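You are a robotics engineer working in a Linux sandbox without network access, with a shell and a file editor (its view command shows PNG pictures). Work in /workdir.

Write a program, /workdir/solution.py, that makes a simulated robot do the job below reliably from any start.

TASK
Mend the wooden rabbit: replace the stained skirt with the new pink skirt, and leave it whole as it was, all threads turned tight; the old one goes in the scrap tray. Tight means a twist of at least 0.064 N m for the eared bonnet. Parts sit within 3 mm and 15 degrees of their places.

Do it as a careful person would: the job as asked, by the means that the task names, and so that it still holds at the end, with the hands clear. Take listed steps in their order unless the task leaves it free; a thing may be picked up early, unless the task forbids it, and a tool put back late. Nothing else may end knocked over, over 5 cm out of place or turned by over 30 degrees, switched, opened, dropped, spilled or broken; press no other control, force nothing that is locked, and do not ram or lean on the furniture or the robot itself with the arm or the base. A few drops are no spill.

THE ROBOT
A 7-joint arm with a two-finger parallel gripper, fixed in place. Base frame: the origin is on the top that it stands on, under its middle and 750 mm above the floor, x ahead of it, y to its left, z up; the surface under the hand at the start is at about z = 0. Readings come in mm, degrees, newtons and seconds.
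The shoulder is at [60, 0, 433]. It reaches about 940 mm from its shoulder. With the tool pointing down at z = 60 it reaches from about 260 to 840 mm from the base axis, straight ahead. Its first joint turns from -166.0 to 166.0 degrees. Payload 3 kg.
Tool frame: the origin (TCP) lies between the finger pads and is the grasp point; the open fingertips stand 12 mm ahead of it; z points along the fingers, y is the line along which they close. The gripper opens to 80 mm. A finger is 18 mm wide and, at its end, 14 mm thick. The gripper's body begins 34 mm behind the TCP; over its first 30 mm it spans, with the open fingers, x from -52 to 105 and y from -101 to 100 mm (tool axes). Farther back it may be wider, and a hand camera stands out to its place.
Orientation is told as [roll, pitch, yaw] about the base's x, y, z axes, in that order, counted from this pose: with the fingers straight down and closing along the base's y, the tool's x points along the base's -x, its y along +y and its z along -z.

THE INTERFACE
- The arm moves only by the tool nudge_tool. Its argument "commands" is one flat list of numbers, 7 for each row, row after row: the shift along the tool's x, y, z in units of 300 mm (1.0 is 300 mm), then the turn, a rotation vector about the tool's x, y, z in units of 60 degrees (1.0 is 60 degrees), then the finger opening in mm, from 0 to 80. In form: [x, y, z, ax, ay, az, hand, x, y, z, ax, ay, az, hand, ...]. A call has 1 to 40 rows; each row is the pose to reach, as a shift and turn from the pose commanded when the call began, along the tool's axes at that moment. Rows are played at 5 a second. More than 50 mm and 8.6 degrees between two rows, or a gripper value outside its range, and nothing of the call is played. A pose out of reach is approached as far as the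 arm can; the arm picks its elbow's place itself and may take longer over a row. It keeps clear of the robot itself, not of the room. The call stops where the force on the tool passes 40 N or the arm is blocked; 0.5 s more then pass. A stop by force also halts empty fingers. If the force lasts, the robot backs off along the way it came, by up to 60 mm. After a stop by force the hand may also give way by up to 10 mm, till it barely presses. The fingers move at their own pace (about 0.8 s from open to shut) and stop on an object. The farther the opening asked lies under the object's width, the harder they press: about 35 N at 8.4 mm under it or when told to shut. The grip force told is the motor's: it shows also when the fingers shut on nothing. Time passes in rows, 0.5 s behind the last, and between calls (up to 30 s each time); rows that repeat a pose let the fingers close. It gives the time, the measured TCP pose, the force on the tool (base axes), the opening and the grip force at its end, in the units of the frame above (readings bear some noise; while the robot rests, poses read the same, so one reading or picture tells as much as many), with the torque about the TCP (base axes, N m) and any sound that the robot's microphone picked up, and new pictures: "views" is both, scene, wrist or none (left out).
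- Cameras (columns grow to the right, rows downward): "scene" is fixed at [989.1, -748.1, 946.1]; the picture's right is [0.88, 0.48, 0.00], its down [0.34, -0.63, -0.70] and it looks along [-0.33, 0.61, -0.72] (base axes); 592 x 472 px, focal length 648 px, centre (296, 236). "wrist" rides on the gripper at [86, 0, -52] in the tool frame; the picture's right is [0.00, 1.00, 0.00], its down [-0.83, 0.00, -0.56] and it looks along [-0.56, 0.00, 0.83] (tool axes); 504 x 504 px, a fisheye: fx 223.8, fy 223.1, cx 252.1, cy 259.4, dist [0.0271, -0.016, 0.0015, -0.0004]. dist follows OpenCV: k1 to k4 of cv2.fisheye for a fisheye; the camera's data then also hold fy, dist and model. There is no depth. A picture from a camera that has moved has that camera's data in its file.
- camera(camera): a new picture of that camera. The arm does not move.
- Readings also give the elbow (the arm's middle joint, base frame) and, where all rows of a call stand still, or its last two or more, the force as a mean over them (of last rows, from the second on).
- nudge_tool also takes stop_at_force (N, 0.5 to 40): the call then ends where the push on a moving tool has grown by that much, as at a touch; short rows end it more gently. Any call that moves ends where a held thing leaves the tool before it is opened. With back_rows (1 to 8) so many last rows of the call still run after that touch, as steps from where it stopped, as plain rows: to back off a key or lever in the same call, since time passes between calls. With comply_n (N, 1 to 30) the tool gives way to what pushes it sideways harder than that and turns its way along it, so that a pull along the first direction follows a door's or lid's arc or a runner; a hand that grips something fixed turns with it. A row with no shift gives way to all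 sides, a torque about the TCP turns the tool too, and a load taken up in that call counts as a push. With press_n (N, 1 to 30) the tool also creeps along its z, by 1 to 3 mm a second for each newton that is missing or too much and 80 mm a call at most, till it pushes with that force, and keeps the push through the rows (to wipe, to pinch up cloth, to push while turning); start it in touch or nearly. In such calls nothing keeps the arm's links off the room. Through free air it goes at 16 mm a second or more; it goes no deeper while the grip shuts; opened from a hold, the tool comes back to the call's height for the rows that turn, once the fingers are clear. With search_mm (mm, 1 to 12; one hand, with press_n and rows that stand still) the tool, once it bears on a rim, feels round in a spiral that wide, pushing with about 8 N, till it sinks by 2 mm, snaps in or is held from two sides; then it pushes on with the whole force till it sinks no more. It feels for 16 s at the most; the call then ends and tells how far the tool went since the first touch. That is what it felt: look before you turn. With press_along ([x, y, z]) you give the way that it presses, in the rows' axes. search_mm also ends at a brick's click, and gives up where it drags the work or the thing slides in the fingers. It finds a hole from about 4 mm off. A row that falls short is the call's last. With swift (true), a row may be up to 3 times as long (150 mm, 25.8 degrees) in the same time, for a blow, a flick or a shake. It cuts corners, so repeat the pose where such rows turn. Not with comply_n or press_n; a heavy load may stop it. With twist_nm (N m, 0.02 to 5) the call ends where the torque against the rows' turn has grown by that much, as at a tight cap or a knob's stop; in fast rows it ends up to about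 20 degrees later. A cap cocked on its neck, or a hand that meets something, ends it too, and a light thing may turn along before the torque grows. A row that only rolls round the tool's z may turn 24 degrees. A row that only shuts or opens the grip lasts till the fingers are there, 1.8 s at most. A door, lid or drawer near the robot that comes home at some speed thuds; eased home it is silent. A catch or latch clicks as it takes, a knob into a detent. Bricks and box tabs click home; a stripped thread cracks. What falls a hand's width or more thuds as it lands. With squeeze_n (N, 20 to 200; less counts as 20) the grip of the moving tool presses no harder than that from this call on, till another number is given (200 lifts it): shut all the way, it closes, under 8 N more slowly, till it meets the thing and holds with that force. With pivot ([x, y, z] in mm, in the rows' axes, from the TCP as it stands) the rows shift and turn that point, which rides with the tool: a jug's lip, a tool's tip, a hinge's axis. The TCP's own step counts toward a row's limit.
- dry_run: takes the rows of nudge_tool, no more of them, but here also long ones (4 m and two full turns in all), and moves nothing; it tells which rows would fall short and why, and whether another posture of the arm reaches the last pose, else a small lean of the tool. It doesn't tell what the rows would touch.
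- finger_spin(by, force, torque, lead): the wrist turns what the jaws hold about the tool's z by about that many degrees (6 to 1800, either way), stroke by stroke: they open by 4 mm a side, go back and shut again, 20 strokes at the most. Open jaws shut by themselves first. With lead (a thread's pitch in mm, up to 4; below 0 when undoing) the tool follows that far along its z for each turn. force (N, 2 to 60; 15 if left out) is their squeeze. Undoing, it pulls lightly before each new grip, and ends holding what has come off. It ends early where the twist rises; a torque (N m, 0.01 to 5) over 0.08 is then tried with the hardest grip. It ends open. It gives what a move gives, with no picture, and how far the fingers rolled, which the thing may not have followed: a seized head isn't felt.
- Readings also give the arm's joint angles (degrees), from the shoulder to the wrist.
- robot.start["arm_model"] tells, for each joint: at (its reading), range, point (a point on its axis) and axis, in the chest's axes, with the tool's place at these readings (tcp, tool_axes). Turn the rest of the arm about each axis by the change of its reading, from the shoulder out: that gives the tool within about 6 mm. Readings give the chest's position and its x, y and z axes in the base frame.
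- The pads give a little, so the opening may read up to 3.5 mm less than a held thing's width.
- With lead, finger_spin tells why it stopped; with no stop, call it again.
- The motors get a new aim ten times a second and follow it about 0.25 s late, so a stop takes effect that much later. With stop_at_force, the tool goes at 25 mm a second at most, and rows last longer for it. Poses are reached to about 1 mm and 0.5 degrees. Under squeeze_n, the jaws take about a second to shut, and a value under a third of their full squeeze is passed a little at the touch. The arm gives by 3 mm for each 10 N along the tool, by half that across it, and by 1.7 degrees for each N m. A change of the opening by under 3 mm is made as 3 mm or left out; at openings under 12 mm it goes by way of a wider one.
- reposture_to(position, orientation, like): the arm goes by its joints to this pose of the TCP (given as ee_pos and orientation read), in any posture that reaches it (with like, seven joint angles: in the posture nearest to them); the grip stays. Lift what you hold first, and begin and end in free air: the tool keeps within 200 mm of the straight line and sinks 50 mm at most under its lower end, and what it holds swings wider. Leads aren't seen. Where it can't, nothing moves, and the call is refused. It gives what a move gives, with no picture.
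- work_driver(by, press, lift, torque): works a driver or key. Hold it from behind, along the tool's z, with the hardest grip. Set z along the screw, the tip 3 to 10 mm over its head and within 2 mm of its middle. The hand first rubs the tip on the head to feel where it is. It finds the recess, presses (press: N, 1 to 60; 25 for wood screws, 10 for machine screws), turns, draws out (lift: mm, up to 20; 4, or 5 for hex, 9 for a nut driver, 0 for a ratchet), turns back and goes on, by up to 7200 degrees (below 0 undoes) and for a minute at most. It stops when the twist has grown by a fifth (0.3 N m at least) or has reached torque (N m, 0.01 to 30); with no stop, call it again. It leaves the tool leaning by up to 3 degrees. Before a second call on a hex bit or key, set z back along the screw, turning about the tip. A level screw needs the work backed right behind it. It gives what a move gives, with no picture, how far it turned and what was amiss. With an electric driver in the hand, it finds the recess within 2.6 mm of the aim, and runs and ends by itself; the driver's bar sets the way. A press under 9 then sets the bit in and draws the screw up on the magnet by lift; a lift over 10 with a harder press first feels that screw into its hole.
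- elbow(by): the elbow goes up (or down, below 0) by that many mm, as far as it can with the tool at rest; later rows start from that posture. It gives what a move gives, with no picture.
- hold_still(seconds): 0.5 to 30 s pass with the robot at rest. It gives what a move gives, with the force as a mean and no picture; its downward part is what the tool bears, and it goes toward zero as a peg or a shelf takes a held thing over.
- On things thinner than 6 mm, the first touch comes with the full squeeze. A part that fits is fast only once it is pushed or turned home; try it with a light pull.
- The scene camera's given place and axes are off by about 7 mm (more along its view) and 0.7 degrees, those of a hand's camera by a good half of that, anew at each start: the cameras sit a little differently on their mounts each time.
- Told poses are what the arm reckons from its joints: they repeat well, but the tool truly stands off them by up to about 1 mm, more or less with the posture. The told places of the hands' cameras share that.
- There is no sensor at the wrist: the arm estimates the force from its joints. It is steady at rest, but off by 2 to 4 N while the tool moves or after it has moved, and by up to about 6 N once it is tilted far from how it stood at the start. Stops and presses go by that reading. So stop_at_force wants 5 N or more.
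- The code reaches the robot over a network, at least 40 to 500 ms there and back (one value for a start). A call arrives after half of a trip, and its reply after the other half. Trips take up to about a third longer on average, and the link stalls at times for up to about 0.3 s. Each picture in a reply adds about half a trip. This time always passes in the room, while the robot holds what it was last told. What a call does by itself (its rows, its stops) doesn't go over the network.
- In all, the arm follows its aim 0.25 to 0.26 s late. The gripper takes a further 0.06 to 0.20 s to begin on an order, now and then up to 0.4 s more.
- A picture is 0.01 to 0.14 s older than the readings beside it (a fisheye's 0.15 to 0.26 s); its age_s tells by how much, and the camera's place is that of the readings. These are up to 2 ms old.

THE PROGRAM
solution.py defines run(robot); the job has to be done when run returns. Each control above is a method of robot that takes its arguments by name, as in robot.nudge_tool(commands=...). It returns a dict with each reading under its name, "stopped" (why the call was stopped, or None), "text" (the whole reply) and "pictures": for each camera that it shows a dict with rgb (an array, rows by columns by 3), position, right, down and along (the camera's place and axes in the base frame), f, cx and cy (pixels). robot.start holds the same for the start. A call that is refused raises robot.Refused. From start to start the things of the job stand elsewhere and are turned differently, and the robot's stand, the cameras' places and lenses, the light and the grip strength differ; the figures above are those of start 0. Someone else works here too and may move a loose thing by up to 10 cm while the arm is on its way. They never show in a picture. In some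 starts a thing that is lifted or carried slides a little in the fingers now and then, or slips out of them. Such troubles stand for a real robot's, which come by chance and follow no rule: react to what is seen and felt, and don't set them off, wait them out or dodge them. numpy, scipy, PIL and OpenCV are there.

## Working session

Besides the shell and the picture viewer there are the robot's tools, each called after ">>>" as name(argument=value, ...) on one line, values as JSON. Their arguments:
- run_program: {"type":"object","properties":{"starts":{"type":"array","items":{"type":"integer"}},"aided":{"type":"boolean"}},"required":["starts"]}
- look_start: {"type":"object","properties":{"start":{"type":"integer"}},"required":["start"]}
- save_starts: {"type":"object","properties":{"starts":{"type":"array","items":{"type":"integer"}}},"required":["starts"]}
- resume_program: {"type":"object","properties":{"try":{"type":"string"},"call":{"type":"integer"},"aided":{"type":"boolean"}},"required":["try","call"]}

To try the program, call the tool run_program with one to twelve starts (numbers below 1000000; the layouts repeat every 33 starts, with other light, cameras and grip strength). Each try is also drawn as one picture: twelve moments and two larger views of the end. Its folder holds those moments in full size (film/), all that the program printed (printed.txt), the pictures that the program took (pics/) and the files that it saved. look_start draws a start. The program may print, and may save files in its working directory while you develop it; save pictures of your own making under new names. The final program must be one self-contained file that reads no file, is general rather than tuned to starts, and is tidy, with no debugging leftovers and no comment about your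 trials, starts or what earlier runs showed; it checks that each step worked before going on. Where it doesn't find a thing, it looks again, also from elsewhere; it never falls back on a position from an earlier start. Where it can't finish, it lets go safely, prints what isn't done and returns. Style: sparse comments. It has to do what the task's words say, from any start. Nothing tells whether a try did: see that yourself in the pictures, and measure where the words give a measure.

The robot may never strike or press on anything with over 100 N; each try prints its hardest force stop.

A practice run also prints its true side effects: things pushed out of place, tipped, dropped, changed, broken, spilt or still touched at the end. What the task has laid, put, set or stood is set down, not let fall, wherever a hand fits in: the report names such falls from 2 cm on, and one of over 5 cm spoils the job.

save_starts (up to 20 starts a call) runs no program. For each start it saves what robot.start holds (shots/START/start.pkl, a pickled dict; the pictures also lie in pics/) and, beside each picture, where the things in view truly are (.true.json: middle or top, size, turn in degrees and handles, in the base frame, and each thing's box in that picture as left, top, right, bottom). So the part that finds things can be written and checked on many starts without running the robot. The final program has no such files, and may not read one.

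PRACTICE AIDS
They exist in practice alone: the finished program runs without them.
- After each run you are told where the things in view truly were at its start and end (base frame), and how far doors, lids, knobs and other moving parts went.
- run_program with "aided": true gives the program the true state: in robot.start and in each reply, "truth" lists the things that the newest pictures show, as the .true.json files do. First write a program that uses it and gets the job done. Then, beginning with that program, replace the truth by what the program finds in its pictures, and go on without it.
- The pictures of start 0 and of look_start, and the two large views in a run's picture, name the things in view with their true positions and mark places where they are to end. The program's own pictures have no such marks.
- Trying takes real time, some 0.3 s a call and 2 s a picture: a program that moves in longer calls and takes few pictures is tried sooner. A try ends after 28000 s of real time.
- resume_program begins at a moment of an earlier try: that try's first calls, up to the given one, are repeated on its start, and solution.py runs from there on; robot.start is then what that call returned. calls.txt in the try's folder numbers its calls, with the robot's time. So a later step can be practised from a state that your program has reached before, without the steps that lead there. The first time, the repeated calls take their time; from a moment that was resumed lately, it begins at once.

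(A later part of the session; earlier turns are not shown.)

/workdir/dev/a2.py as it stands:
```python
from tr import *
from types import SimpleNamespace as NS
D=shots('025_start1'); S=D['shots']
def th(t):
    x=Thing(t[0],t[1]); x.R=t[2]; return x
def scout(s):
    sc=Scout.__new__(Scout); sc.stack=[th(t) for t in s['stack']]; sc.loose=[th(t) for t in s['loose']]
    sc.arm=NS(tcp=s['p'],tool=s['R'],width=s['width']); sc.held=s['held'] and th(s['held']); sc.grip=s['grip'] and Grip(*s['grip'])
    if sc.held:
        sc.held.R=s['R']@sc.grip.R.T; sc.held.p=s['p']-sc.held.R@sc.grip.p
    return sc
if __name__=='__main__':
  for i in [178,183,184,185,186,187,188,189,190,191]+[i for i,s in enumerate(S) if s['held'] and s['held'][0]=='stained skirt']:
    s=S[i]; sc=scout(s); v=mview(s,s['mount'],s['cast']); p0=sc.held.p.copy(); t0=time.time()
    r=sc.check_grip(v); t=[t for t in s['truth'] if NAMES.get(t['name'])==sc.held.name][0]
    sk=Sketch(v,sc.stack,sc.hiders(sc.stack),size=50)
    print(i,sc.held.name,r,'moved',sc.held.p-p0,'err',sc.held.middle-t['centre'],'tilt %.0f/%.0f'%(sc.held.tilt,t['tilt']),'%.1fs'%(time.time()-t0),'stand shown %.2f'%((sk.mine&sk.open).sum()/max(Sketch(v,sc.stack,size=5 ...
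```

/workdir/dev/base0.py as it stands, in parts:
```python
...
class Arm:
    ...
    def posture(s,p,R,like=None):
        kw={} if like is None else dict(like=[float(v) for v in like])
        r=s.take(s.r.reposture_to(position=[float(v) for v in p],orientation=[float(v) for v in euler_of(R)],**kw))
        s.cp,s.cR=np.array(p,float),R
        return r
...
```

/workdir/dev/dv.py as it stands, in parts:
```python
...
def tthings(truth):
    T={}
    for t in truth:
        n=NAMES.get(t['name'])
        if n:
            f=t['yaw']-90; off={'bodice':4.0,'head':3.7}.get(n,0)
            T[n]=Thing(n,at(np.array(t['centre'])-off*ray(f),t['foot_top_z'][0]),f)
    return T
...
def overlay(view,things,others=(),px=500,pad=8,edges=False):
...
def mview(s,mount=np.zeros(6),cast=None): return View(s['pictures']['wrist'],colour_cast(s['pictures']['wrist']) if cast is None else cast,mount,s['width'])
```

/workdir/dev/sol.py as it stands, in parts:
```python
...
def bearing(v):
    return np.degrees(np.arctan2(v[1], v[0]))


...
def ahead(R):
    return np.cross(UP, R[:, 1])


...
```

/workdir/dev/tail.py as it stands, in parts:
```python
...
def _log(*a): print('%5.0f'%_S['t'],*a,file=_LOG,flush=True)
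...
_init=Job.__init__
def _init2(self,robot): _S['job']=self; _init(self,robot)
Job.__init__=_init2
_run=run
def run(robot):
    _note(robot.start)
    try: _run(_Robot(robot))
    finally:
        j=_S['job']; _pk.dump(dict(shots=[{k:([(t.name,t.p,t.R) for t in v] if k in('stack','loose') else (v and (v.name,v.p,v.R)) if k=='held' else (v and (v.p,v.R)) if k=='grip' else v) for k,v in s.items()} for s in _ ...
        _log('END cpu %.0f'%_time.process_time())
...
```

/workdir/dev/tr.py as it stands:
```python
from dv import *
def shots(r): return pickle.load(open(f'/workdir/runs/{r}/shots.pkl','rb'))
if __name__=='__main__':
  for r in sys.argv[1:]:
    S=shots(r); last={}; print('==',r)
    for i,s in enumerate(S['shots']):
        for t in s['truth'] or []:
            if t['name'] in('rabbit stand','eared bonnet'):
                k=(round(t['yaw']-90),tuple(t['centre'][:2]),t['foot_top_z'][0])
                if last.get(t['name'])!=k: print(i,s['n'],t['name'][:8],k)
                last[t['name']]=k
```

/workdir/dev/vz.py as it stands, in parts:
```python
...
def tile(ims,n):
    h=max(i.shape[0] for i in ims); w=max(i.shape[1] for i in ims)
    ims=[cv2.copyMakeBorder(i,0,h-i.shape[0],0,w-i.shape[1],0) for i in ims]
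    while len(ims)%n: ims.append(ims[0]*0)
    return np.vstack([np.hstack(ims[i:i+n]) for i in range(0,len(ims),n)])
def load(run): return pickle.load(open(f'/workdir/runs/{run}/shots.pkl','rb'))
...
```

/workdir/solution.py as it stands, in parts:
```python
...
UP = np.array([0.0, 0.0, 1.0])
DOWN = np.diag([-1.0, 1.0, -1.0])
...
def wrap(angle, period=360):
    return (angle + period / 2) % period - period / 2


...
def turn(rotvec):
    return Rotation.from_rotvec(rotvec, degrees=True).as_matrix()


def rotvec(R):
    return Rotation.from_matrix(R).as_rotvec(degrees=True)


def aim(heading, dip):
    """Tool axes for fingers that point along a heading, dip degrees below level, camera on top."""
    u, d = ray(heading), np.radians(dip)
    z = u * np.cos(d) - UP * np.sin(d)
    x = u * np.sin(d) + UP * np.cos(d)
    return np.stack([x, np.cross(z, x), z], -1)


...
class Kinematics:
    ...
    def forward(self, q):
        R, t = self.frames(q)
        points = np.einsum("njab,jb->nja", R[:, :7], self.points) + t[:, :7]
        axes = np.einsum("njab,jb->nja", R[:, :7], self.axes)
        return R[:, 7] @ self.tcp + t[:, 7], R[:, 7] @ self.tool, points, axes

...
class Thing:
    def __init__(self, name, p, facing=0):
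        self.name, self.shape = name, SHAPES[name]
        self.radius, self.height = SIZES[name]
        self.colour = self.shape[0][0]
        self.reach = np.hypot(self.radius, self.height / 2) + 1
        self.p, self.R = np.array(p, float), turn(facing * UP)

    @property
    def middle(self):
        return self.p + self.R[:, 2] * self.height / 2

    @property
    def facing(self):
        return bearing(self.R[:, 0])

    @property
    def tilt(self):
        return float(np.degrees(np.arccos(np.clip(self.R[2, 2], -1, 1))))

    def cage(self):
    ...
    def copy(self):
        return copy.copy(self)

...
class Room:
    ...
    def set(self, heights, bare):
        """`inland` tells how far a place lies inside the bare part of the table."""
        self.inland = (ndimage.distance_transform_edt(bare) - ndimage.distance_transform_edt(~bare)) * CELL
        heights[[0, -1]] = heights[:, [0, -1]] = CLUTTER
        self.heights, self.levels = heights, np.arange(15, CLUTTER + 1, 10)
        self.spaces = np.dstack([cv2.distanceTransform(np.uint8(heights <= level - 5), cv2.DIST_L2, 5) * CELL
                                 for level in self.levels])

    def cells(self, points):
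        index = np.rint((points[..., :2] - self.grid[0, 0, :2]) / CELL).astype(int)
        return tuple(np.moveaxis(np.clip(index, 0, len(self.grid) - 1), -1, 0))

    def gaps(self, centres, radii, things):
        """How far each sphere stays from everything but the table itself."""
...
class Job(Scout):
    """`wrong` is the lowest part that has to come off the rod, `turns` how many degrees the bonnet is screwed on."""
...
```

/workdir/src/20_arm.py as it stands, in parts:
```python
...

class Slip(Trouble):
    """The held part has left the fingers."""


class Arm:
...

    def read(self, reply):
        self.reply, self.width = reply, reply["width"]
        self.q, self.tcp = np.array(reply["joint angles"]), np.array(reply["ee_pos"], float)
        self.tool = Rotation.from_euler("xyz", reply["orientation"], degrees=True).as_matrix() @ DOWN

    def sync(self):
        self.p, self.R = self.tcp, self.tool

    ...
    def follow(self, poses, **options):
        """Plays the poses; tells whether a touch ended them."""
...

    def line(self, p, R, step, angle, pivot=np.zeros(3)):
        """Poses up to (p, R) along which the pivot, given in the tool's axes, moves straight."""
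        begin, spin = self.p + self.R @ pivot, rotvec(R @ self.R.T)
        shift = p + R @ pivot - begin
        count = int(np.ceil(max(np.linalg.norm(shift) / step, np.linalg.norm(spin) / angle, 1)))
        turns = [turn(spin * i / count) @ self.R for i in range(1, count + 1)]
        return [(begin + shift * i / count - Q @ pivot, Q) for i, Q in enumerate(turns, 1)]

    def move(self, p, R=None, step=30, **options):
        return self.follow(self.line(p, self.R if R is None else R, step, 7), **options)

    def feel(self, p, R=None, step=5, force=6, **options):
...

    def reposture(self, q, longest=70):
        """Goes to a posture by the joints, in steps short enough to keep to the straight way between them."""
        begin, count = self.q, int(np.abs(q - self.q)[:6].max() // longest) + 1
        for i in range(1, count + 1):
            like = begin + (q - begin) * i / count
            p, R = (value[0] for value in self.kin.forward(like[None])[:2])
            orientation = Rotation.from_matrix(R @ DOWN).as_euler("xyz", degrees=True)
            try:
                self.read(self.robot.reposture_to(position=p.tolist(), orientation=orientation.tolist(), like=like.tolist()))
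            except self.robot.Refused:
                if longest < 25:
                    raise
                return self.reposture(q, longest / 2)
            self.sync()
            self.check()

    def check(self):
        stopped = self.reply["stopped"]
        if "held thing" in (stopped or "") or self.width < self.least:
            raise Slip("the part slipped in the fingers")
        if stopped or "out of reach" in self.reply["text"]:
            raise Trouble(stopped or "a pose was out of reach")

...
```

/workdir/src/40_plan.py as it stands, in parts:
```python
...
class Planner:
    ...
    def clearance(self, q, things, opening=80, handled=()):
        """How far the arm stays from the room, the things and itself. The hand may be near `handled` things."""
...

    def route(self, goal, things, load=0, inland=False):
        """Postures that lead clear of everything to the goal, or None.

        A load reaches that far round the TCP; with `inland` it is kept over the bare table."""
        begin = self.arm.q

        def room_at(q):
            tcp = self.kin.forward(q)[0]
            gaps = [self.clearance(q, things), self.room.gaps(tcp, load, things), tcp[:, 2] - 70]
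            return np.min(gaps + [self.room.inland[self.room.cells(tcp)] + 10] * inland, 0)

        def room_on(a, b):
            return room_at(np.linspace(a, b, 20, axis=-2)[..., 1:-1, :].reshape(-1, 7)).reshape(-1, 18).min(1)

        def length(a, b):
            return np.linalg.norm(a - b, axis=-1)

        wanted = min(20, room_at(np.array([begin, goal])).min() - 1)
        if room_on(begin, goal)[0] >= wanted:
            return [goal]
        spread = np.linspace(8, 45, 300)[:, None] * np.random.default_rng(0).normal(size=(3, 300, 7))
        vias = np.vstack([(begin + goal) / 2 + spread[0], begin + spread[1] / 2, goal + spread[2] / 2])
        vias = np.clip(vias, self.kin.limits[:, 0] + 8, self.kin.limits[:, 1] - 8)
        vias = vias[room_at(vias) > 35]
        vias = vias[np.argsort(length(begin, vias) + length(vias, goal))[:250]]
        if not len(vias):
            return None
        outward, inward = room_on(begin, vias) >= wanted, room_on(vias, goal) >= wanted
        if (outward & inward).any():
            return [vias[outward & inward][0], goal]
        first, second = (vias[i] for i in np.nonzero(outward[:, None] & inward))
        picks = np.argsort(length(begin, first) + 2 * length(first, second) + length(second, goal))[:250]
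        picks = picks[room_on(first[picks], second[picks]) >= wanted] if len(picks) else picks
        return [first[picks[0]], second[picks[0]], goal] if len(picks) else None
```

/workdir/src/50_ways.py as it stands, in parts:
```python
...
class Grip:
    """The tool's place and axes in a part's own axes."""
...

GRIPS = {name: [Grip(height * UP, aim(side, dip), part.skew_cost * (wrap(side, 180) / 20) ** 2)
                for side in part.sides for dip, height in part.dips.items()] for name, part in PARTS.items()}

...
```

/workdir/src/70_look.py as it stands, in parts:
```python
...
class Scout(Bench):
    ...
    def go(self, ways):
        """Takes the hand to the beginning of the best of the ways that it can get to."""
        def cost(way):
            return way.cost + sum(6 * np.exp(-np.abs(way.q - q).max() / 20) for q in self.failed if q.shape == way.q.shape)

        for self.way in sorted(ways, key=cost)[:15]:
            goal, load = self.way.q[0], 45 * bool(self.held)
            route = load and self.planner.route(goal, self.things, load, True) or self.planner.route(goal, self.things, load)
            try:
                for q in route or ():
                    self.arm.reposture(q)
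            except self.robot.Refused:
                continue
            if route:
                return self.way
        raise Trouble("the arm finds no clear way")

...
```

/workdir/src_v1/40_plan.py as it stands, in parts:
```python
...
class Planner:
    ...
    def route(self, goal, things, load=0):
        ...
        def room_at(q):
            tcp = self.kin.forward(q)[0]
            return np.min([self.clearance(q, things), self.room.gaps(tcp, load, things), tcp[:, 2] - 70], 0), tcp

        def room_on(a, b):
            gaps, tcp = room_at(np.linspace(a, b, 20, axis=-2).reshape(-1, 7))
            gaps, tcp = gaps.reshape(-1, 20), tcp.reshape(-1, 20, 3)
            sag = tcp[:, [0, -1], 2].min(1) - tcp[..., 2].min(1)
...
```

```bash
cd /workdir && python - <<'EOF'
p='src/20_arm.py'; s=open(p).read()
a=s.index('    def reposture'); b=s.index('    def check(self)')
s=s[:a]+'''    def glide(self, q):
        """Takes the tool slowly along the way that it would go to the posture."""
        p, R = self.kin.forward(np.linspace(self.q, q, 41))[:2]
        rows = np.linalg.norm(np.diff(p, axis=0), axis=1).sum() / CARRY + np.linalg.norm(rotvec(R[-1] @ R[0].T)) / 6
        picks = np.linspace(40, 0, min(int(rows) + 1, 40), endpoint=False).astype(int)[::-1]
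        self.read(self.robot.nudge_tool(commands=self.rows(zip(p[picks], R[picks]))))
        self.sync()
        if "out of reach" not in self.reply["text"]:
            self.check()

    def reposture(self, q, longest=70):
        """Goes to a posture by the joints, in steps short enough to keep to the straight way between them."""
        longest = min(longest, 25) if self.loaded else longest
        begin, count = self.q, int(np.abs(q - self.q)[:6].max() // longest) + 1
        for i in range(1, count + 1):
            like = begin + (q - begin) * i / count
            p, R = (value[0] for value in self.kin.forward(like[None])[:2])
            orientation = Rotation.from_matrix(R @ DOWN).as_euler("xyz", degrees=True)
            try:
                if self.loaded:
                    self.glide(like)
                self.read(self.robot.reposture_to(position=p.tolist(), orientation=orientation.tolist(), like=like.tolist()))
            except self.robot.Refused:
                if longest < 20:
                    raise
                return self.reposture(q, longest / 2)
            self.sync()
            self.check()

'''+s[b:]
s=s.replace('''    def move(self, p, R=None, step=30, **options):
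        return self.follow(self.line(p, self.R if R is None else R, step, 7), **options)
''','''    def move(self, p, R=None, step=None, **options):
        return self.follow(self.line(p, self.R if R is None else R, step or (CARRY if self.loaded else 30)), **options)
''')
a=s.index('    def line(self'); b=s.index('    def move(self')
s=s[:a]+'''    def line(self, p, R, step):
        shift, spin = p - self.p, rotvec(R @ self.R.T)
        count = int(np.ceil(max(np.linalg.norm(shift) / step, np.linalg.norm(spin) / 7, 1)))
        return [(self.p + shift * i / count, turn(spin * i / count) @ self.R) for i in range(1, count + 1)]

'''+s[b:]
s=s.replace('''    def read(self, reply):''','''    @property
    def loaded(self):
        return self.least > 0

    def read(self, reply):''')
s=s.replace('''class Slip(Trouble):''','''CARRY = 10  # mm a row: a part is carried slowly


class Slip(Trouble):''')
open(p,'w').write(s)

p='src/50_ways.py'; s=open(p).read()
s=s.replace('''GRIPS = {name: [Grip(height * UP, aim(side, dip), part.skew_cost * (wrap(side, 180) / 20) ** 2)
''','''GRIPS = {name: [Grip(height * UP, aim(side, dip), part.skew_cost * (wrap(side, 180) / 20) ** 2 + (max(part.dips) - dip) / 15)
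''')
open(p,'w').write(s)

p='src/70_look.py'; s=open(p).read()
s=s.replace('''            route = load and self.planner.route(goal, self.things, load, True) or self.planner.route(goal, self.things, load)
''','''            routes = (self.planner.route(goal, self.things, load, inland) for inland in (35, 0, -999)[0 if load else 2:])
            route = next(filter(None, routes), None)
''')
open(p,'w').write(s)
p='src/40_plan.py'; s=open(p).read()
s=s.replace('def route(self, goal, things, load=0, inland=False):','def route(self, goal, things, load, inland):')
s=s.replace('with `inland` it is kept over the bare table."""','it is kept about `inland` mm inside the bare table."""')
s=s.replace('''            gaps = [self.clearance(q, things), self.room.gaps(tcp, load, things), tcp[:, 2] - 70]
            return np.min(gaps + [self.room.inland[self.room.cells(tcp)] + 10] * inland, 0)
''','''            return np.min([self.clearance(q, things), self.room.gaps(tcp, load, things), tcp[:, 2] - 70], 0)

        def over_table(q):
            return self.room.inland[self.room.cells(self.kin.forward(q)[0])]
''')
s=s.replace('''        def room_on(a, b):
            return room_at(np.linspace(a, b, 20, axis=-2)[..., 1:-1, :].reshape(-1, 7)).reshape(-1, 18).min(1)
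''','''        def clear(a, b):
            q = np.linspace(a, b, 20, axis=-2)[..., 1:-1, :].reshape(-1, 7)
            return ((room_at(q) >= wanted) & (over_table(q) >= inland)).reshape(-1, 18).all(1)
''')
s=s.replace('''        wanted = min(20, room_at(np.array([begin, goal])).min() - 1)
        if room_on(begin, goal)[0] >= wanted:''','''        ends = np.array([begin, goal])
        wanted, inland = min(20, room_at(ends).min() - 1), min(inland, over_table(ends).min() - 10)
        if clear(begin, goal)[0]:''')
s=s.replace("vias = vias[room_at(vias) > 35]","vias = vias[(room_at(vias) > 35) & (over_table(vias) >= inland)]")
s=s.replace("outward, inward = room_on(begin, vias) >= wanted, room_on(vias, goal) >= wanted","outward, inward = clear(begin, vias), clear(vias, goal)")
s=s.replace("picks = picks[room_on(first[picks], second[picks]) >= wanted] if len(picks) else picks","picks = picks[clear(first[picks], second[picks])] if len(picks) else picks")
open(p,'w').write(s)

p='dev/tail.py'; s=open(p).read()
s=s.replace("TRIES=8\n",'''TRIES=8
_STATES=[]; _RESUME=None; _HOOK=None
_FLAGS=('turns','upset','fit_grip','scrapped','tight','unchecked')
def _pack(j):
    t=lambda x:(x.name,x.p.copy(),x.R.copy())
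    return dict(n=j.robot.n,stack=[t(x) for x in j.stack],loose=[t(x) for x in j.loose],held=j.held and t(j.held),grip=j.grip and (j.grip.p,j.grip.R),
        lost=[t(x) for x in j.lost],wrong=j.wrong and j.wrong.name,flags={k:getattr(j,k) for k in _FLAGS},arm=(j.arm.opening,j.arm.least,j.arm.mount.copy(),j.arm.p,j.arm.R))
def _unpack(j,D,n):
    s=[s for s in D['states'] if s['n']==n][0]; made={}
    def t(x):
        if x[0] not in made: made[x[0]]=Thing(x[0],x[1]); made[x[0]].R=x[2]
        return made[x[0]]
    j.stack=[t(x) for x in s['stack']]; j.loose=[t(x) for x in s['loose']]; j.held=s['held'] and t(s['held']); j.lost=[t(x) for x in s['lost']]
    j.grip=s['grip'] and Grip(*s['grip']); j.wrong=made.get(s['wrong']); j.__dict__.update(s['flags'])
    j.arm.opening,j.arm.least,j.arm.mount,j.arm.p,j.arm.R=s['arm']
    j.room.grid=D['room'][0]; j.room.set(D['room'][1],D['room'][2])
_step=Job.step
def _step2(self):
    _STATES.append(_pack(self)); _log('  step at call',self.robot.n)
    if _HOOK:
        r=_HOOK(self)
        if r is not None: return r
    return _step(self)
Job.step=_step2
''')
s=s.replace("def _init2(self,robot): _S['job']=self; _init(self,robot)","""def _init2(self,robot):
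    _S['job']=self
    if _RESUME:
        D=_pk.load(open('/workdir/runs/%s/shots.pkl'%_RESUME[0],'rb')); now=robot.start; robot.start=_S['start']=D['start']; robot.n=_RESUME[1]
    _init(self,robot)
    if _RESUME:
        self.arm.read(now if 'joint angles' in now else robot.r.hold_still(seconds=0.5)); _unpack(self,D,_RESUME[1])""")
s=s.replace("start=robot.start),open","start=_S.get('start',robot.start),states=_STATES),open")
open(p,'w').write(s)
EOF
cat > dev/mk.sh <<'EOF'
#!/bin/bash
# mk.sh [final | extra.py ...]
cd /workdir; if [ "$1" = final ]; then cat src/*.py > solution.py; else cat src/*.py dev/tail.py "$@" > solution.py; fi; python -m py_compile solution.py; rm -rf __pycache__
EOF
sed -i 's/grep -v "^ \*\[0-9\]\* \*#\[0-9\]\* \\(nudge\\|repos\\|picture\\)"; else/grep -v "^ *[0-9]* *#[0-9]* \\(nudge\\|repos\\|picture\\)\\|step at"; else/' dev/lg.sh; cat dev/lg.sh; grep -n "pivot" src/*.py | head; dev/mk.sh
```

```text
#!/bin/bash
# lg.sh run t0 t1 [all]: the log between two times
awk -v a=$2 -v b=$3 '$1>=a && $1<=b' /workdir/runs/$1/log.txt | if [ -z "$4" ]; then grep -v "^ *[0-9]* *#[0-9]* \(nudge\|repos\|picture\)\|step at"; else cat; fi | sed 's/  */ /g; s/\[ /[/g; s/ \]/]/g' | cut -c1-150 | head -${N:-50}
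src/12_shapes.py:109:    def shift(self, by, spin=np.eye(3), pivot=0):
src/12_shapes.py:110:        self.p, self.R = spin @ (self.p - pivot) + pivot + by, spin @ self.R
src/17_fit.py:97:        pivots = np.array([group[0].middle for group in groups])
src/17_fit.py:105:                    marks.append((view, i, places - pivots[i], normals, (pixels * normals).sum(1) + offsets, weights))
src/17_fit.py:114:                (view.project(arms @ turn(change[i, 3:]).T + pivots[i] + change[i, :3], change[-1]) * normals).sum(1) - goal
src/17_fit.py:127:            thing.shift(change[i, :3], turn(change[i, 3:]), pivots[i])
src/17_fit.py:181:    by, pivot = at(p - lead.p, 0), lead.p
src/17_fit.py:183:        thing.shift(by, turn(spin * UP), pivot)
```

>>> run_program(starts=[7], aided=true)

```text
start 7: the program ran to its end; ended at 3143 s after 1436 calls; force stops 0; side effects: none; picture: runs/033_start7/film.png
truly, at the start (base frame, mm): rabbit stand middle [408.0, -72.0, 86.0], turned 8.0 degrees; pink skirt middle [395.0, 54.0, 25.0], turned -40.0 degrees; blue bodice middle [409.0, -76.0, 91.0], turned 8.0 degrees; ruff collar middle [408.0, -72.0, 115.0], turned 8.0 degrees; wooden rabbit head middle [409.0, -76.0, 140.0], turned 8.0 degrees; eared bonnet middle [408.0, -72.0, 194.0], turned 8.0 degrees; stained skirt middle [408.0, -72.0, 47.0], turned 8.0 degrees; scrap tray top [575.0, -10.0, 4.0], turned 0.0 degrees
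truly, at the end (base frame, mm): rabbit stand middle [408.0, -71.0, 86.0], turned -11.0 degrees; pink skirt middle [408.0, -72.0, 47.0], turned 0.0 degrees; blue bodice middle [407.0, -75.0, 91.0], turned -12.0 degrees; ruff collar middle [408.0, -72.0, 115.0], turned -8.0 degrees; wooden rabbit head middle [407.0, -75.0, 140.0], turned -11.0 degrees; eared bonnet middle [408.0, -71.0, 194.0], turned -11.0 degrees; stained skirt middle [565.0, -28.0, 29.0], turned -29.0 degrees; scrap tray top [575.0, -10.0, 4.0], turned 0.0 degrees; scrap tray middle [575.0, -10.0, 11.0], turned 0.0 degrees
truly, parts that move: doll ear turns from -60 (shut) to 60 (open) degrees: 0.1 at the start, 0.1 to 0.1 on the way, 0.1 at the end; doll ear turns from -60 (shut) to 60 (open) degrees: 0.1 at the start, 0.1 to 0.1 on the way, 0.1 at the end; far doll arm turns from -40 (shut) to 170 (open) degrees: 0 at the start, 0 to 0 on the way, 0 at the end; doll ear turns from -60 (shut) to 60 (open) degrees: 0.1 at the start, 0.1 to 0.1 on the way, 0.1 at the end
the part slipped in the fingers; trying again
the head would not go onto the rod; trying again
the bonnet would not go onto the rod; trying again
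```

```bash
cd /workdir; grep -E "^ *[0-9]+ [A-Z]" runs/033_start7/log.txt | sed 's/  */ /g; s/ cpu.*//; s/held //' | cut -c1-70 | tr '\n' ';' | cut -c1-2500; echo; grep "lying\|seated" runs/033_start7/log.txt | sed 's/  */ /g' | cut -c1-120 | head -40
```

```text
 0 SURVEY; 46 TAKE_OFF bonnet; 176 PARK bonnet; 226 INSPECT; 252 TAKE_OFF head; 290 PARK head; 346 TAKE_OFF collar; 379 PARK collar; 414 TAKE_OFF bodice; 449 PARK bodice; 493 TAKE_OFF stained skirt; 528 TROUBLE in take_off Slip('the part slipped in the fingers'); 528 RECOVER stained skirt; 533 FIND stained skirt; 547 TAKE_OFF stained skirt; 587 SCRAP stained skirt; 630 FETCH pink skirt; 661 PUT_ON pink skirt; 709 THREAD pink skirt; 739 FETCH bodice; 769 PUT_ON bodice; 804 THREAD bodice; 828 FETCH collar; 858 PUT_ON collar; 886 THREAD collar; 908 FETCH head; 937 PUT_ON head; 984 THREAD head; 1018 FETCH bonnet; 1048 PUT_ON bonnet; 1088 THREAD bonnet; 1174 INSPECT; 1197 TAKE_OFF bonnet; 1314 PARK bonnet; 1363 INSPECT; 1391 TAKE_OFF head; 1426 PUT_ON head; 1447 THREAD head; 1513 FETCH bonnet; 1542 PUT_ON bonnet; 1582 THREAD bonnet; 1669 INSPECT; 1690 TIGHTEN; 1730 INSPECT; 1757 TAKE_OFF bonnet; 1888 PARK bonnet; 1924 INSPECT; 1947 TAKE_OFF head; 1982 PUT_ON head; 1998 THREAD head; 2082 TROUBLE in thread Trouble('the head would not go onto the rod'); 2082 TROUBLE in put_on Trouble('the head would not go onto the rod'); 2082 RECOVER head; 2086 PARK head; 2131 FETCH head; 2160 PUT_ON head; 2212 THREAD head; 2275 FETCH bonnet; 2303 PUT_ON bonnet; 2329 THREAD bonnet; 2414 INSPECT; 2437 TAKE_OFF bonnet; 2555 PARK bonnet; 2589 INSPECT; 2616 TAKE_OFF head; 2650 PUT_ON head; 2669 THREAD head; 2702 FETCH bonnet; 2734 PUT_ON bonnet; 2765 THREAD bonnet; 2851 TROUBLE in thread Trouble('the bonnet would not go onto the rod'; 2851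 TROUBLE in put_on Trouble('the bonnet would not go onto the rod'; 2851 RECOVER bonnet; 2855 PARK bonnet; 2896 FETCH bonnet; 2922 PUT_ON bonnet; 2953 THREAD bonnet; 3047 INSPECT; 3074 TIGHTEN; 3115 INSPECT; 3142 END;

 252 seated 1.45 1s stand at [408 -71 0] err [0.2 0.9 0.4] f -82 df -1 tilt 0/0
 252 seated 1.37 1s bodice at [408 -71 71] err [-0.3 0.8 -0.6] f -82 df -1 tilt 0/0
 252 seated 1.43 1s head at [408 -71 120] err [-0. 1.3 0.1] f -82 df -1 tilt 0/0
 547 seated 1.37 0s stained skirt at [408 -72 22] err [-0.1 0.4 -0.3] f -86 df -0 tilt 0/0
 1197 seated 1.48 1s stand at [408 -71 1] err [0.5 1.1 0.6] f -82 df -0 tilt 0/0
 1197 seated 1.40 1s bodice at [408 -71 71] err [ 0.7 0.1 -0.9] f -83 df 0 tilt 0/0
 1197 seated 1.26 1s head at [409 -70 120] err [-0.1 1.2 -0. ] f -70 df 1 tilt 0/0
 1197 seated 1.50 1s bonnet at [408 -71 161] err [0.5 1.1 0.1] f -43 df -1 tilt 0/0
 1391 seated 1.46 1s stand at [409 -73 0] err [-0. 0.4 0.2] f -80 df -0 tilt 0/0
 1391 seated 1.37 1s bodice at [409 -73 71] err [-0.3 0.2 -0.6] f -81 df -0 tilt 0/0
 1391 seated 1.43 1s head at [410 -73 120] err [-0. 1. -0.1] f -68 df -1 tilt 0/0
 1690 seated 1.48 1s stand at [409 -72 1] err [0.9 0.7 0.6] f -81 df 0 tilt 0/0
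 1690 seated 1.41 1s bodice at [409 -73 71] err [ 0.4 0.5 -1. ] f -81 df -0 tilt 0/0
 1690 seated 1.29 1s head at [409 -72 120] err [-0.1 0.5 -0.1] f -79 df 1 tilt 0/0
 1690 seated 1.51 1s bonnet at [409 -72 161] err [0.8 0.8 0.1] f -39 df 0 tilt 0/0
 1757 seated 1.47 1s stand at [407 -72 0] err [0.2 0.4 0.4] f -91 df -0 tilt 0/0
 1757 seated 1.33 1s bodice at [407 -72 71] err [-0.1 0.5 -1.2] f -92 df -0 tilt 0/0
 1757 seated 1.03 1s head at [408 -71 118] err [-0.2 -0.1 -1.6] f -90 df -85 tilt 0/0
 1757 seated 1.41 1s bonnet at [407 -71 161] err [ 0.4 0.7 -0.2] f -90 df -2 tilt 0/0
 1947 seated 1.48 1s stand at [408 -70 1] err [0.1 0.7 1.2] f -90 df 0 tilt 0/0
 1947 seated 1.38 1s bodice at [408 -71 72] err [0.1 0.5 0.1] f -91 df -0 tilt 0/0
 1947 seated 1.41 1s head at [409 -70 120] err [-0.1 0.2 0.5] f -88 df -0 tilt 0/0
 2437 seated 1.42 1s stand at [408 -71 0] err [-0.2 -0. 0.1] f -90 df -1 tilt 0/0
 2437 seated 1.35 1s bodice at [408 -72 71] err [-0.4 0.5 -1.1] f -91 df 1 tilt 0/0
 2437 seated 1.09 1s head at [408 -71 119] err [-0.4 -0.6 -1.4] f -88 df -16 tilt 0/0
 2437 seated 1.44 1s bonnet at [408 -71 161] err [ 0.1 -0.1 0.1] f -49 df 0 tilt 0/0
 2616 seated 1.44 1s stand at [409 -71 1] err [-0.3 0.2 0.6] f -90 df 0 tilt 0/0
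 2616 seated 1.36 1s bodice at [409 -71 71] err [-0.3 -0.1 -1.1] f -90 df -1 tilt 0/0
 2616 seated 1.44 1s head at [409 -71 120] err [ 0.5 -0. 0.2] f -85 df -0 tilt 0/0
 3074 seated 1.52 1s stand at [409 -71 1] err [-0.3 0.4 0.8] f -91 df -1 tilt 0/0
 3074 seated 1.30 1s bodice at [408 -71 71] err [-0.6 0.2 -0.9] f -91 df -2 tilt 0/0
 3074 seated 0.00 1s head at [409 -71 119] err [-0.1 0.3 -1.2] f -91 df -75 tilt 0/0
 3074 seated 1.43 1s bonnet at [409 -70 161] err [-0.3 0.6 0.4] f -49 df -1 tilt 0/0
 3142 seated 1.46 1s stand at [408 -71 1] err [-0.1 0.2 0.6] f -101 df -0 tilt 0/0
 3142 seated 1.31 1s bodice at [408 -71 71] err [-0.2 -0.1 -1.2] f -102 df -0 tilt 0/0
 3142 seated 1.32 1s head at [408 -71 119] err [ 0.5 0.3 -0.9] f -101 df -2 tilt 0/0
 3142 seated 1.49 1s bonnet at [408 -71 161] err [-0. 0.1 -0.1] f -101 df -1 tilt 0/0
```

```bash
cd /workdir && N=30 dev/lg.sh 033_start7 908 1090 | cut -c1-130; echo; N=9 dev/lg.sh 033_start7 984 1018 all | cut -c1-120; echo; N=16 dev/lg.sh 033_start7 1960 1999 | cut -c1-130;  N=10 dev/lg.sh 033_start7 1998 2030 all | cut -c1-120; echo;  N=16 dev/lg.sh 033_start7 2734 2766 | cut -c1-130;  N=8 dev/lg.sh 033_start7 2765 2790 all | cut -c1-120
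```

```text
 908 FETCH head cpu 60
 911 went way 0 of 42 cost 4.7 heading -41 dip 90 dq [1 0 -1 0 1 0 0]
 914 locate 1.53 0s head at [679 98 0] err [0.2 0.1 0.] f -218 df -2 tilt 0/0
 922 locate 1.57 0s head at [679 97 0] err [0.2 -0.3 0.] f -218 df -2 tilt 0/0
 937 PUT_ON held head cpu 60
 938 check_grip 1.51 0s head at [681 96 129] err [2.1 -1.2 1.2] f -214 df -5 tilt 1/1
 971 went way 0 of 5 cost 1.9 heading 96 dip 91 dq [0 0 0 0 0 0 0]
 973 check_grip 1.13 2s head at [415 -130 198] err [-1.3 4.7 3.6] f -73 df -11 tilt 5/2
 973 locate 1.47 0s stand at [409 -71 0] err [0.8 1.2 0.] f -82 df -0 tilt 0/0
 982 check_grip 1.38 0s head at [409 -71 197] err [-0.4 3.4 4.7] f -71 df -13 tilt 3/5
 982 locate 1.52 0s stand at [408 -71 0] err [0.5 0.8 0.] f -82 df -0 tilt 0/0
 984 THREAD held head cpu 63
 1018 FETCH bonnet cpu 63
 1025 went way 0 of 12 cost 3.0 heading -15 dip 90 dq [-1 0 1 0 -1 0 0]
 1028 locate 1.43 0s bonnet at [680 -25 0] err [0.2 0.7 0.] f 75 df -0 tilt 0/0
 1035 locate 1.43 0s bonnet at [680 -25 0] err [0.3 0.7 0.] f 75 df -0 tilt 0/0
 1048 PUT_ON held bonnet cpu 63
 1050 check_grip 1.50 0s bonnet at [680 -24 111] err [-0.5 0.5 -0.4] f 75 df 1 tilt 0/0
 1077 went way 0 of 13 cost 2.1 heading -173 dip 90 dq [0 2 0 0 -2 -1 1]
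 1078 check_grip 1.54 0s bonnet at [468 -63 178] err [0.2 -0. 1.] f -83 df 0 tilt 1/1
 1078 locate 1.42 0s stand at [409 -71 0] err [-0. 0.8 0.] f -82 df -0 tilt 0/0
 1086 check_grip 1.49 0s bonnet at [409 -71 177] err [0.4 1. 0.7] f -82 df -0 tilt 0/1
 1086 locate 1.41 0s stand at [409 -71 0] err [0.1 1.1 0.] f -82 df -0 tilt 0/0
 1088 THREAD held bonnet cpu 64

 984 #423 nudge 1 [410.0, -73.9, 217.2] F [-0.2, -2.0, -0.3] Tz 0.24 w 42.9 [-90 -43 91 158 68 48 22] 
 984 THREAD held head cpu 63
 985 #424 nudge 1 [408.7, -74.4, 217.0] F [-0.6, -1.5, 0.2] Tz 0.18 w 42.9 [-89 -43 91 158 68 47 22] 
 987 #425 nudge 3 [409.0, -73.9, 195.4] F [-0.1, -1.5, 1.7] Tz 0.34 w 42.9 [-94 -42 97 157 72 44 19] 
 989 #426 nudge 10 f5 [408.7, -72.9, 191.4] F [-0.6, -0.3, 0.0] Tz 0.27 w 42.9 [-95 -41 98 157 73 44 19] stopped in row 
 990 #427 nudge 1 [408.9, -74.1, 196.2] F [-0.6, -0.7, -1.9] Tz 0.18 w 42.9 [-94 -41 97 157 72 44 19] 
 991 #428 nudge 1 [411.1, -74.8, 196.0] F [-1.3, -0.6, -1.6] Tz 0.3 w 42.9 [-95 -41 97 157 72 44 19] 
 993 #429 nudge 10 f5 [411.1, -74.7, 193.8] F [0.5, -1.2, 1.7] Tz 0.27 w 42.9 [-96 -41 98 157 72 44 19] stopped in row 4
 994 #430 nudge 1 [411.0, -74.6, 195.2] F [0.4, -1.7, -1.1] Tz 0.21 w 42.9 [-95 -41 98 157 72 44 19] 

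 1965 locate 1.44 0s stand at [408 -70 0] err [0.3 0.6 0.] f -90 df 0 tilt 0/0
 1982 PUT_ON held head cpu 110
 1983 check_grip 1.39 0s head at [410 -127 198] err [0.1 4. 1.7] f -88 df 0 tilt 0/1
 1987 went way 0 of 5 cost 1.1 heading 90 dip 89 dq [0 0 0 0 0 0 0]
 1988 check_grip 1.32 0s head at [409 -130 198] err [0.6 4.4 2.8] f -90 df -0 tilt 2/1
 1988 locate 1.59 0s stand at [408 -70 0] err [0.2 0.9 0.] f -90 df 1 tilt 0/0
 1995 check_grip 1.44 0s head at [408 -70 198] err [0.6 3.4 3.5] f -90 df -0 tilt 2/2
 1995 locate 1.56 0s stand at [408 -70 0] err [0.1 0.6 0.] f -90 df 1 tilt 0/0
 1998 THREAD held head cpu 111
 1998 #874 nudge 1 [407.4, -73.6, 217.3] F [-0.6, 0.0, -1.2] Tz 0.33 w 43.5 [-89 -48 91 158 72 52 28] 
 1998 THREAD held head cpu 111
 1999 #875 nudge 1 [408.4, -73.2, 217.2] F [-1.0, -0.5, -0.9] Tz 0.34 w 43.5 [-89 -48 91 158 72 52 28] 
 2000 #876 nudge 3 [408.6, -73.0, 194.4] F [-0.6, 0.4, 0.8] Tz 0.31 w 43.5 [-94 -47 97 157 76 49 26] 
 2002 #877 nudge 10 f5 [408.6, -72.9, 191.3] F [0.1, 0.2, 1.6] Tz 0.17 w 43.5 [-94 -47 98 157 76 49 26] stopped in row 5
 2004 #878 nudge 1 [408.4, -72.7, 194.4] F [0.0, -0.3, -0.4] Tz 0.44 w 43.5 [-94 -47 97 157 76 49 26] 
 2005 #879 nudge 1 [409.4, -73.8, 194.4] F [-1.1, 0.3, -1.3] Tz 0.33 w 43.5 [-94 -47 97 157 75 49 26] 
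 2007 #880 nudge 10 f5 [409.4, -73.5, 191.8] F [-0.7, 0.3, 0.1] Tz 0.37 w 43.5 [-94 -47 98 156 76 49 26] stopped in row 
 2008 #881 nudge 1 [409.3, -73.4, 194.9] F [-1.1, -0.4, -1.3] Tz 0.24 w 43.5 [-94 -47 97 157 75 49 26] 
 2009 #882 nudge 1 [408.5, -71.6, 194.6] F [-0.8, -0.3, -1.5] Tz 0.18 w 43.5 [-93 -47 97 157 75 49 27] 

 2734 PUT_ON held bonnet cpu 142
 2735 check_grip 1.55 0s bonnet at [457 50 111] err [0.9 0.2 0.6] f 30 df -0 tilt 1/0
 2754 went way 0 of 14 cost 1.6 heading -179 dip 89 dq [0 1 0 0 1 1 -1]
 2756 check_grip 1.44 0s bonnet at [466 -70 178] err [-0.6 0.1 1.3] f -89 df -0 tilt 2/3
 2756 locate 1.59 0s stand at [408 -72 0] err [-0.8 -0.7 0.] f -89 df -1 tilt 0/0
 2763 check_grip 1.43 0s bonnet at [408 -71 178] err [0.3 -0.4 0.9] f -89 df -0 tilt 0/1
 2763 locate 1.50 0s stand at [409 -72 0] err [-0.3 -0.6 0.] f -89 df -0 tilt 0/0
 2765 THREAD held bonnet cpu 143
 2765 #1248 nudge 1 [409.7, -71.7, 216.8] F [0.3, -0.5, 0.2] Tz 0.33 w 5.9 [93 31 -91 160 61 36 -54] 
 2765 THREAD held bonnet cpu 143
 2766 #1249 nudge 1 [410.7, -71.3, 216.8] F [-0.8, -0.7, 0.3] Tz 0.3 w 5.9 [92 31 -91 160 61 36 -54] 
 2768 #1250 nudge 1 [410.7, -72.4, 214.0] F [-1.5, -0.5, 1.4] Tz 0.29 w 5.9 [91 30 -90 160 61 35 -54] 
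 2770 #1251 nudge 10 f5 [410.7, -72.1, 208.6] F [-2.1, 0.2, 1.9] Tz 0.19 w 5.9 [89 30 -88 159 62 34 -55] stopped in row 
 2771 #1252 nudge 1 [410.4, -71.6, 213.7] F [-1.2, -0.4, -1.0] Tz -0.11 w 5.9 [91 30 -90 160 61 35 -54] 
 2772 #1253 nudge 1 [411.6, -71.3, 213.6] F [-2.3, -0.7, -0.6] Tz 0.19 w 5.9 [91 30 -90 160 61 35 -54] 
 2774 #1254 nudge 10 f5 [411.7, -72.3, 209.5] F [-1.5, 0.6, 1.9] Tz 0.43 w 5.9 [89 30 -88 159 61 34 -55] stopped in row 
```

```bash
cd /workdir && N=200 dev/lg.sh 033_start7 2765 2851 all | grep " f5 " | sed 's/.*f5 //; s/ Tz.*row/ r/; s/: FST.*//' | tr '\n' ';'; echo; echo;  N=200 dev/lg.sh 033_start7 1998 2082 all | grep " f5 " | sed 's/.*f5 //; s/ Tz.*row/ r/; s/: FST.*//' | tr '\n' ';'; echo; cd dev; cat > b2.py <<'EOF'
from tr import *
import glob,os
for r in sorted(glob.glob('/workdir/runs/0[23]*')):
    r=os.path.basename(r)
    try: S=shots(r)['shots']
    except Exception: continue
    o=[];last=-9
    for i,s in enumerate(S):
        h=s.get('held')
        if h and h[0]=='head' and s['truth']:
            t=[t for t in s['truth'] if t['name']=='wooden rabbit head']
            if t and t[0]['tilt']<10:
                R=s['R']; side=wrap(bearing(ahead(R))-(t[0]['yaw']-90)); dip=np.degrees(np.arctan2(-R[2,2],R[2,0]))
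                o.append(('| d%.0f '%dip if i!=last+1 else '')+'%.0f/%.1f'%(side%360,s['width'])); last=i
    if o: print(r,' '.join(o))
EOF
python b2.py
```

```text
[410.7, -72.1, 208.6] F [-2.1, 0.2, 1.9] r 6;[411.7, -72.3, 209.5] F [-1.5, 0.6, 1.9] r 5;[411.4, -70.4, 209.4] F [-1.1, -0.8, 2.1] r 6;[408.8, -70.2, 209.6] F [-0.9, 0.7, 1.8] r 5;[409.2, -71.5, 209.0] F [-0.6, 0.4, 2.0] r 6;[408.6, -74.0, 210.2] F [-1.3, 0.7, 2.0] r 5;[410.6, -72.6, 209.3] F [-1.3, -0.2, 1.2] r 5;[413.3, -71.4, 210.3] F [-1.2, -0.4, 1.6] r 5;[412.2, -69.2, 210.2] F [-0.3, -0.5, 1.2] r 4;[411.1, -69.0, 210.4] F [-0.9, -1.1, 2.0] r 5;[409.4, -68.7, 210.2] F [-1.4, -0.7, 0.9] r 5;[409.1, -70.4, 209.3] F [0.6, -0.1, 1.7] r 6;[405.9, -70.9, 210.2] F [-1.2, -0.7, 0.5] r 5;[407.3, -72.6, 210.3] F [0.5, -0.4, 1.6] r 5;[407.6, -74.3, 210.3] F [-1.2, -0.1, 1.5] r 4;[409.3, -74.5, 210.2] F [-1.1, -0.1, 0.8] r 5;[411.2, -75.4, 210.1] F [-0.9, 0.3, 2.9] r 5;[411.7, -73.9, 210.2] F [-1.4, -0.4, 1.1] r 5;[413.9, -72.4, 210.2] F [-1.0, -0.9, 0.9] r 4;

[408.6, -72.9, 191.3] F [0.1, 0.2, 1.6] r 5;[409.4, -73.5, 191.8] F [-0.7, 0.3, 0.1] r 4;[409.1, -72.0, 190.8] F [-0.2, 0.5, 0.9] r 5;[407.3, -71.4, 190.5] F [0.8, -0.6, -0.9] r 5;[406.3, -73.6, 191.7] F [0.0, 0.2, -0.3] r 4;[407.6, -74.8, 192.0] F [-0.8, 0.6, 1.0] r 4;[408.8, -74.2, 192.1] F [-0.3, 0.0, 0.8] r 4;[411.2, -72.6, 192.1] F [-0.5, 0.5, 1.6] r 4;[410.2, -71.4, 191.3] F [0.0, -0.1, 1.6] r 4;[408.5, -70.1, 190.5] F [-0.4, 0.3, -0.9] r 5;[408.3, -70.0, 189.9] F [-0.4, -0.7, 0.2] r 5;[406.6, -70.9, 189.7] F [0.2, 0.4, -0.1] r 6;[404.5, -72.4, 192.1] F [-0.7, 0.3, -0.4] r 4;[404.8, -74.5, 192.0] F [-0.3, 0.3, 0.2] r 4;[407.3, -75.0, 191.7] F [-0.4, 0.1, 1.3] r 4;[406.6, -76.4, 192.1] F [-0.1, 0.1, 1.3] r 4;[409.3, -75.6, 191.9] F [-0.1, -0.7, 1.3] r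 4;[410.1, -75.5, 191.7] F [0.3, -0.1, 0.8] r 4;[411.3, -74.5, 192.0] F [-0.4, 0.2, 1.5] r 4;
021_start0 | d90 342/43.2 342/43.2
022_start1 | d90 172/43.5 171/43.5 | d90 178/43.9 178/43.9
022_start2 | d90 0/43.8 360/43.8
022_start3 | d75 179/43.7 179/43.7
022_start4 | d90 0/43.9 0/43.9 | d45 16/43.3 16/43.3
022_start5 | d90 180/43.8 180/43.8 | d90 160/43.3 160/43.3
022_start6 | d90 360/43.7 360/43.7
025_start1 | d75 0/43.9
026_start7 | d60 152/42.9 152/42.9
029_start7 | d60 180/43.7 180/43.7
030_start7 | d45 180/43.5 180/43.5 | d60 180/43.5 180/43.5 180/43.5 | d60 180/43.5 179/43.5 | d60 179/43.5 180/43.5 180/43.5
032_start7 | d45 180/43.7
033_start7 | d90 180/43.5 173/43.3 | d90 174/43.1 170/42.9 170/42.9 | d90 180/43.5 179/43.5 179/43.5 | d90 180/43.5 180/43.5 180/43.5 180/43.5 180/43.5 | d90 180/43.5 180/43.5 180/43.5 | d90 180/43.5 181/43.5 181/43.5
```

```bash
cd /workdir && ls -l --time-style=full-iso runs/033_start7/solution.py runs/033_start7/log.txt runs/033_start7/pics/000_wrist.png runs/032_start7/solution.py runs/032_start7/log.txt runs/031_start7/printed.txt | cut -c30-; cd dev; cat > b3.py <<'EOF'
from a2 import *
D=shots('033_start7'); S=D['shots']; ims=[]
for i,s in enumerate(S):
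    if s['held'] and s['held'][0]=='head' and len(ims)<6 and s['n']>380:
        sc=scout(s); v=mview(s,s['mount'],s['cast']); T=tthings(s['truth'])['head']; print(i,s['n'],sc.held.p-T.p)
        ims.append(overlay(v,[T],px=330))
out(tile(ims,3),'b3')
EOF
python b3.py
```

```text
22 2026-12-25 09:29:58.169824187 +0000 runs/031_start7/printed.txt
77 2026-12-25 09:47:24.473868319 +0000 runs/032_start7/log.txt
77 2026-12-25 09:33:51.761714011 +0000 runs/032_start7/solution.py
59 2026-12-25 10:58:11.026047431 +0000 runs/033_start7/log.txt
08 1970-01-01 00:00:00.000000000 +0000 runs/033_start7/pics/000_wrist.png
04 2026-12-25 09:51:31.561751579 +0000 runs/033_start7/solution.py
61 406 [-0.11 -0.38  0.5 ]
62 418 [-1.33  2.1   1.92]
63 422 [-0.73  5.13  6.09]
85 614 [-0.23  0.87  0.4 ]
86 618 [-0.63  3.51  1.91]
87 622 [-1.05  5.23  4.07]
```

View /workdir/view/b3.png

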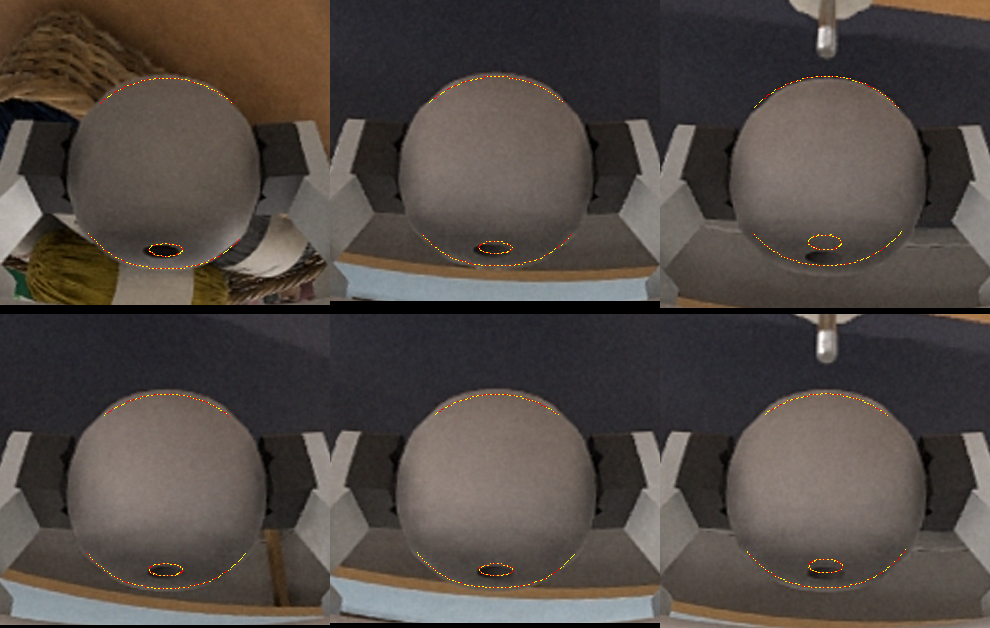

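```bash
cd /workdir && python - <<'EOF'
import glob,os,time
for r in sorted(glob.glob('runs/0[23]*')):
    try:
        a=os.path.getmtime(r+'/solution.py'); b=os.path.getmtime(r+'/log.txt'); L=open(r+'/calls.txt').read().strip().split('\n')
        end=[l for l in open(r+'/log.txt') if 'END' in l]
        print(r[5:],time.strftime('%H:%M:%S',time.gmtime(a)),time.strftime('%H:%M:%S',time.gmtime(b)),'%.0fs real'%(b-a),L[-1].split()[:2],sum('camera' in l for l in L),'pics',end and end[0].split()[-1])
    except Exception as e: pass
EOF
nproc; uptime; ps aux --sort=-%cpu | head -4 | cut -c1-150
```

```text
021_start0 05:59:32 06:08:13 521s real ['343', '579.8'] 52 pics 38
022_start1 06:11:36 06:25:54 858s real ['368', '642.3'] 53 pics 38
022_start2 06:12:21 06:22:16 596s real ['252', '463.7'] 45 pics 36
022_start3 06:11:36 06:22:55 679s real ['290', '525.4'] 42 pics 36
022_start4 06:11:16 06:25:59 883s real ['377', '680.0'] 53 pics 37
022_start5 06:11:36 06:27:21 945s real ['423', '719.2'] 64 pics 43
022_start6 06:12:03 06:21:23 560s real ['216', '461.4'] 31 pics 34
024_start0 07:02:07 07:09:45 458s real ['186', '323.4'] 29 pics 29
024_start2 07:02:30 07:12:05 575s real ['317', '498.7'] 45 pics 37
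024_start3 07:02:28 07:06:36 248s real ['73', '157.1'] 13 pics 24
024_start6 07:02:28 07:10:21 473s real ['161', '327.9'] 25 pics 27
025_start1 07:16:20 07:42:36 1576s real ['819', '1242.2'] 194 pics 96
026_start7 07:48:07 07:59:13 666s real ['267', '601.9'] 44 pics 45
029_start7 08:09:15 08:30:44 1290s real ['662', '1581.8'] 101 pics 63
030_start7 08:33:08 09:12:59 2391s real ['1068', '2279.5'] 162 pics 131
032_start7 09:33:51 09:47:24 813s real ['382', '851.8'] 66 pics 90
033_start7 09:51:31 10:58:11 3999s real ['1436', '3142.8'] 173 pics 163
2
 11:02:42 up  7:02,  0 users,  load average: 0.00, 0.01, 0.00
USER       PID %CPU %MEM    VSZ   RSS TTY      STAT START   TIME COMMAND
root         1  0.2  0.3  65684 13760 ?        S<Ll 04:00   1:15 /process_api --firecracker-init --addr 0.0.0.0:2024 --max-ws-buffer-size 32768 --bloc
root      3146  0.2  0.0      0     0 ?        I    05:34   0:51 [kdamond.0]
```

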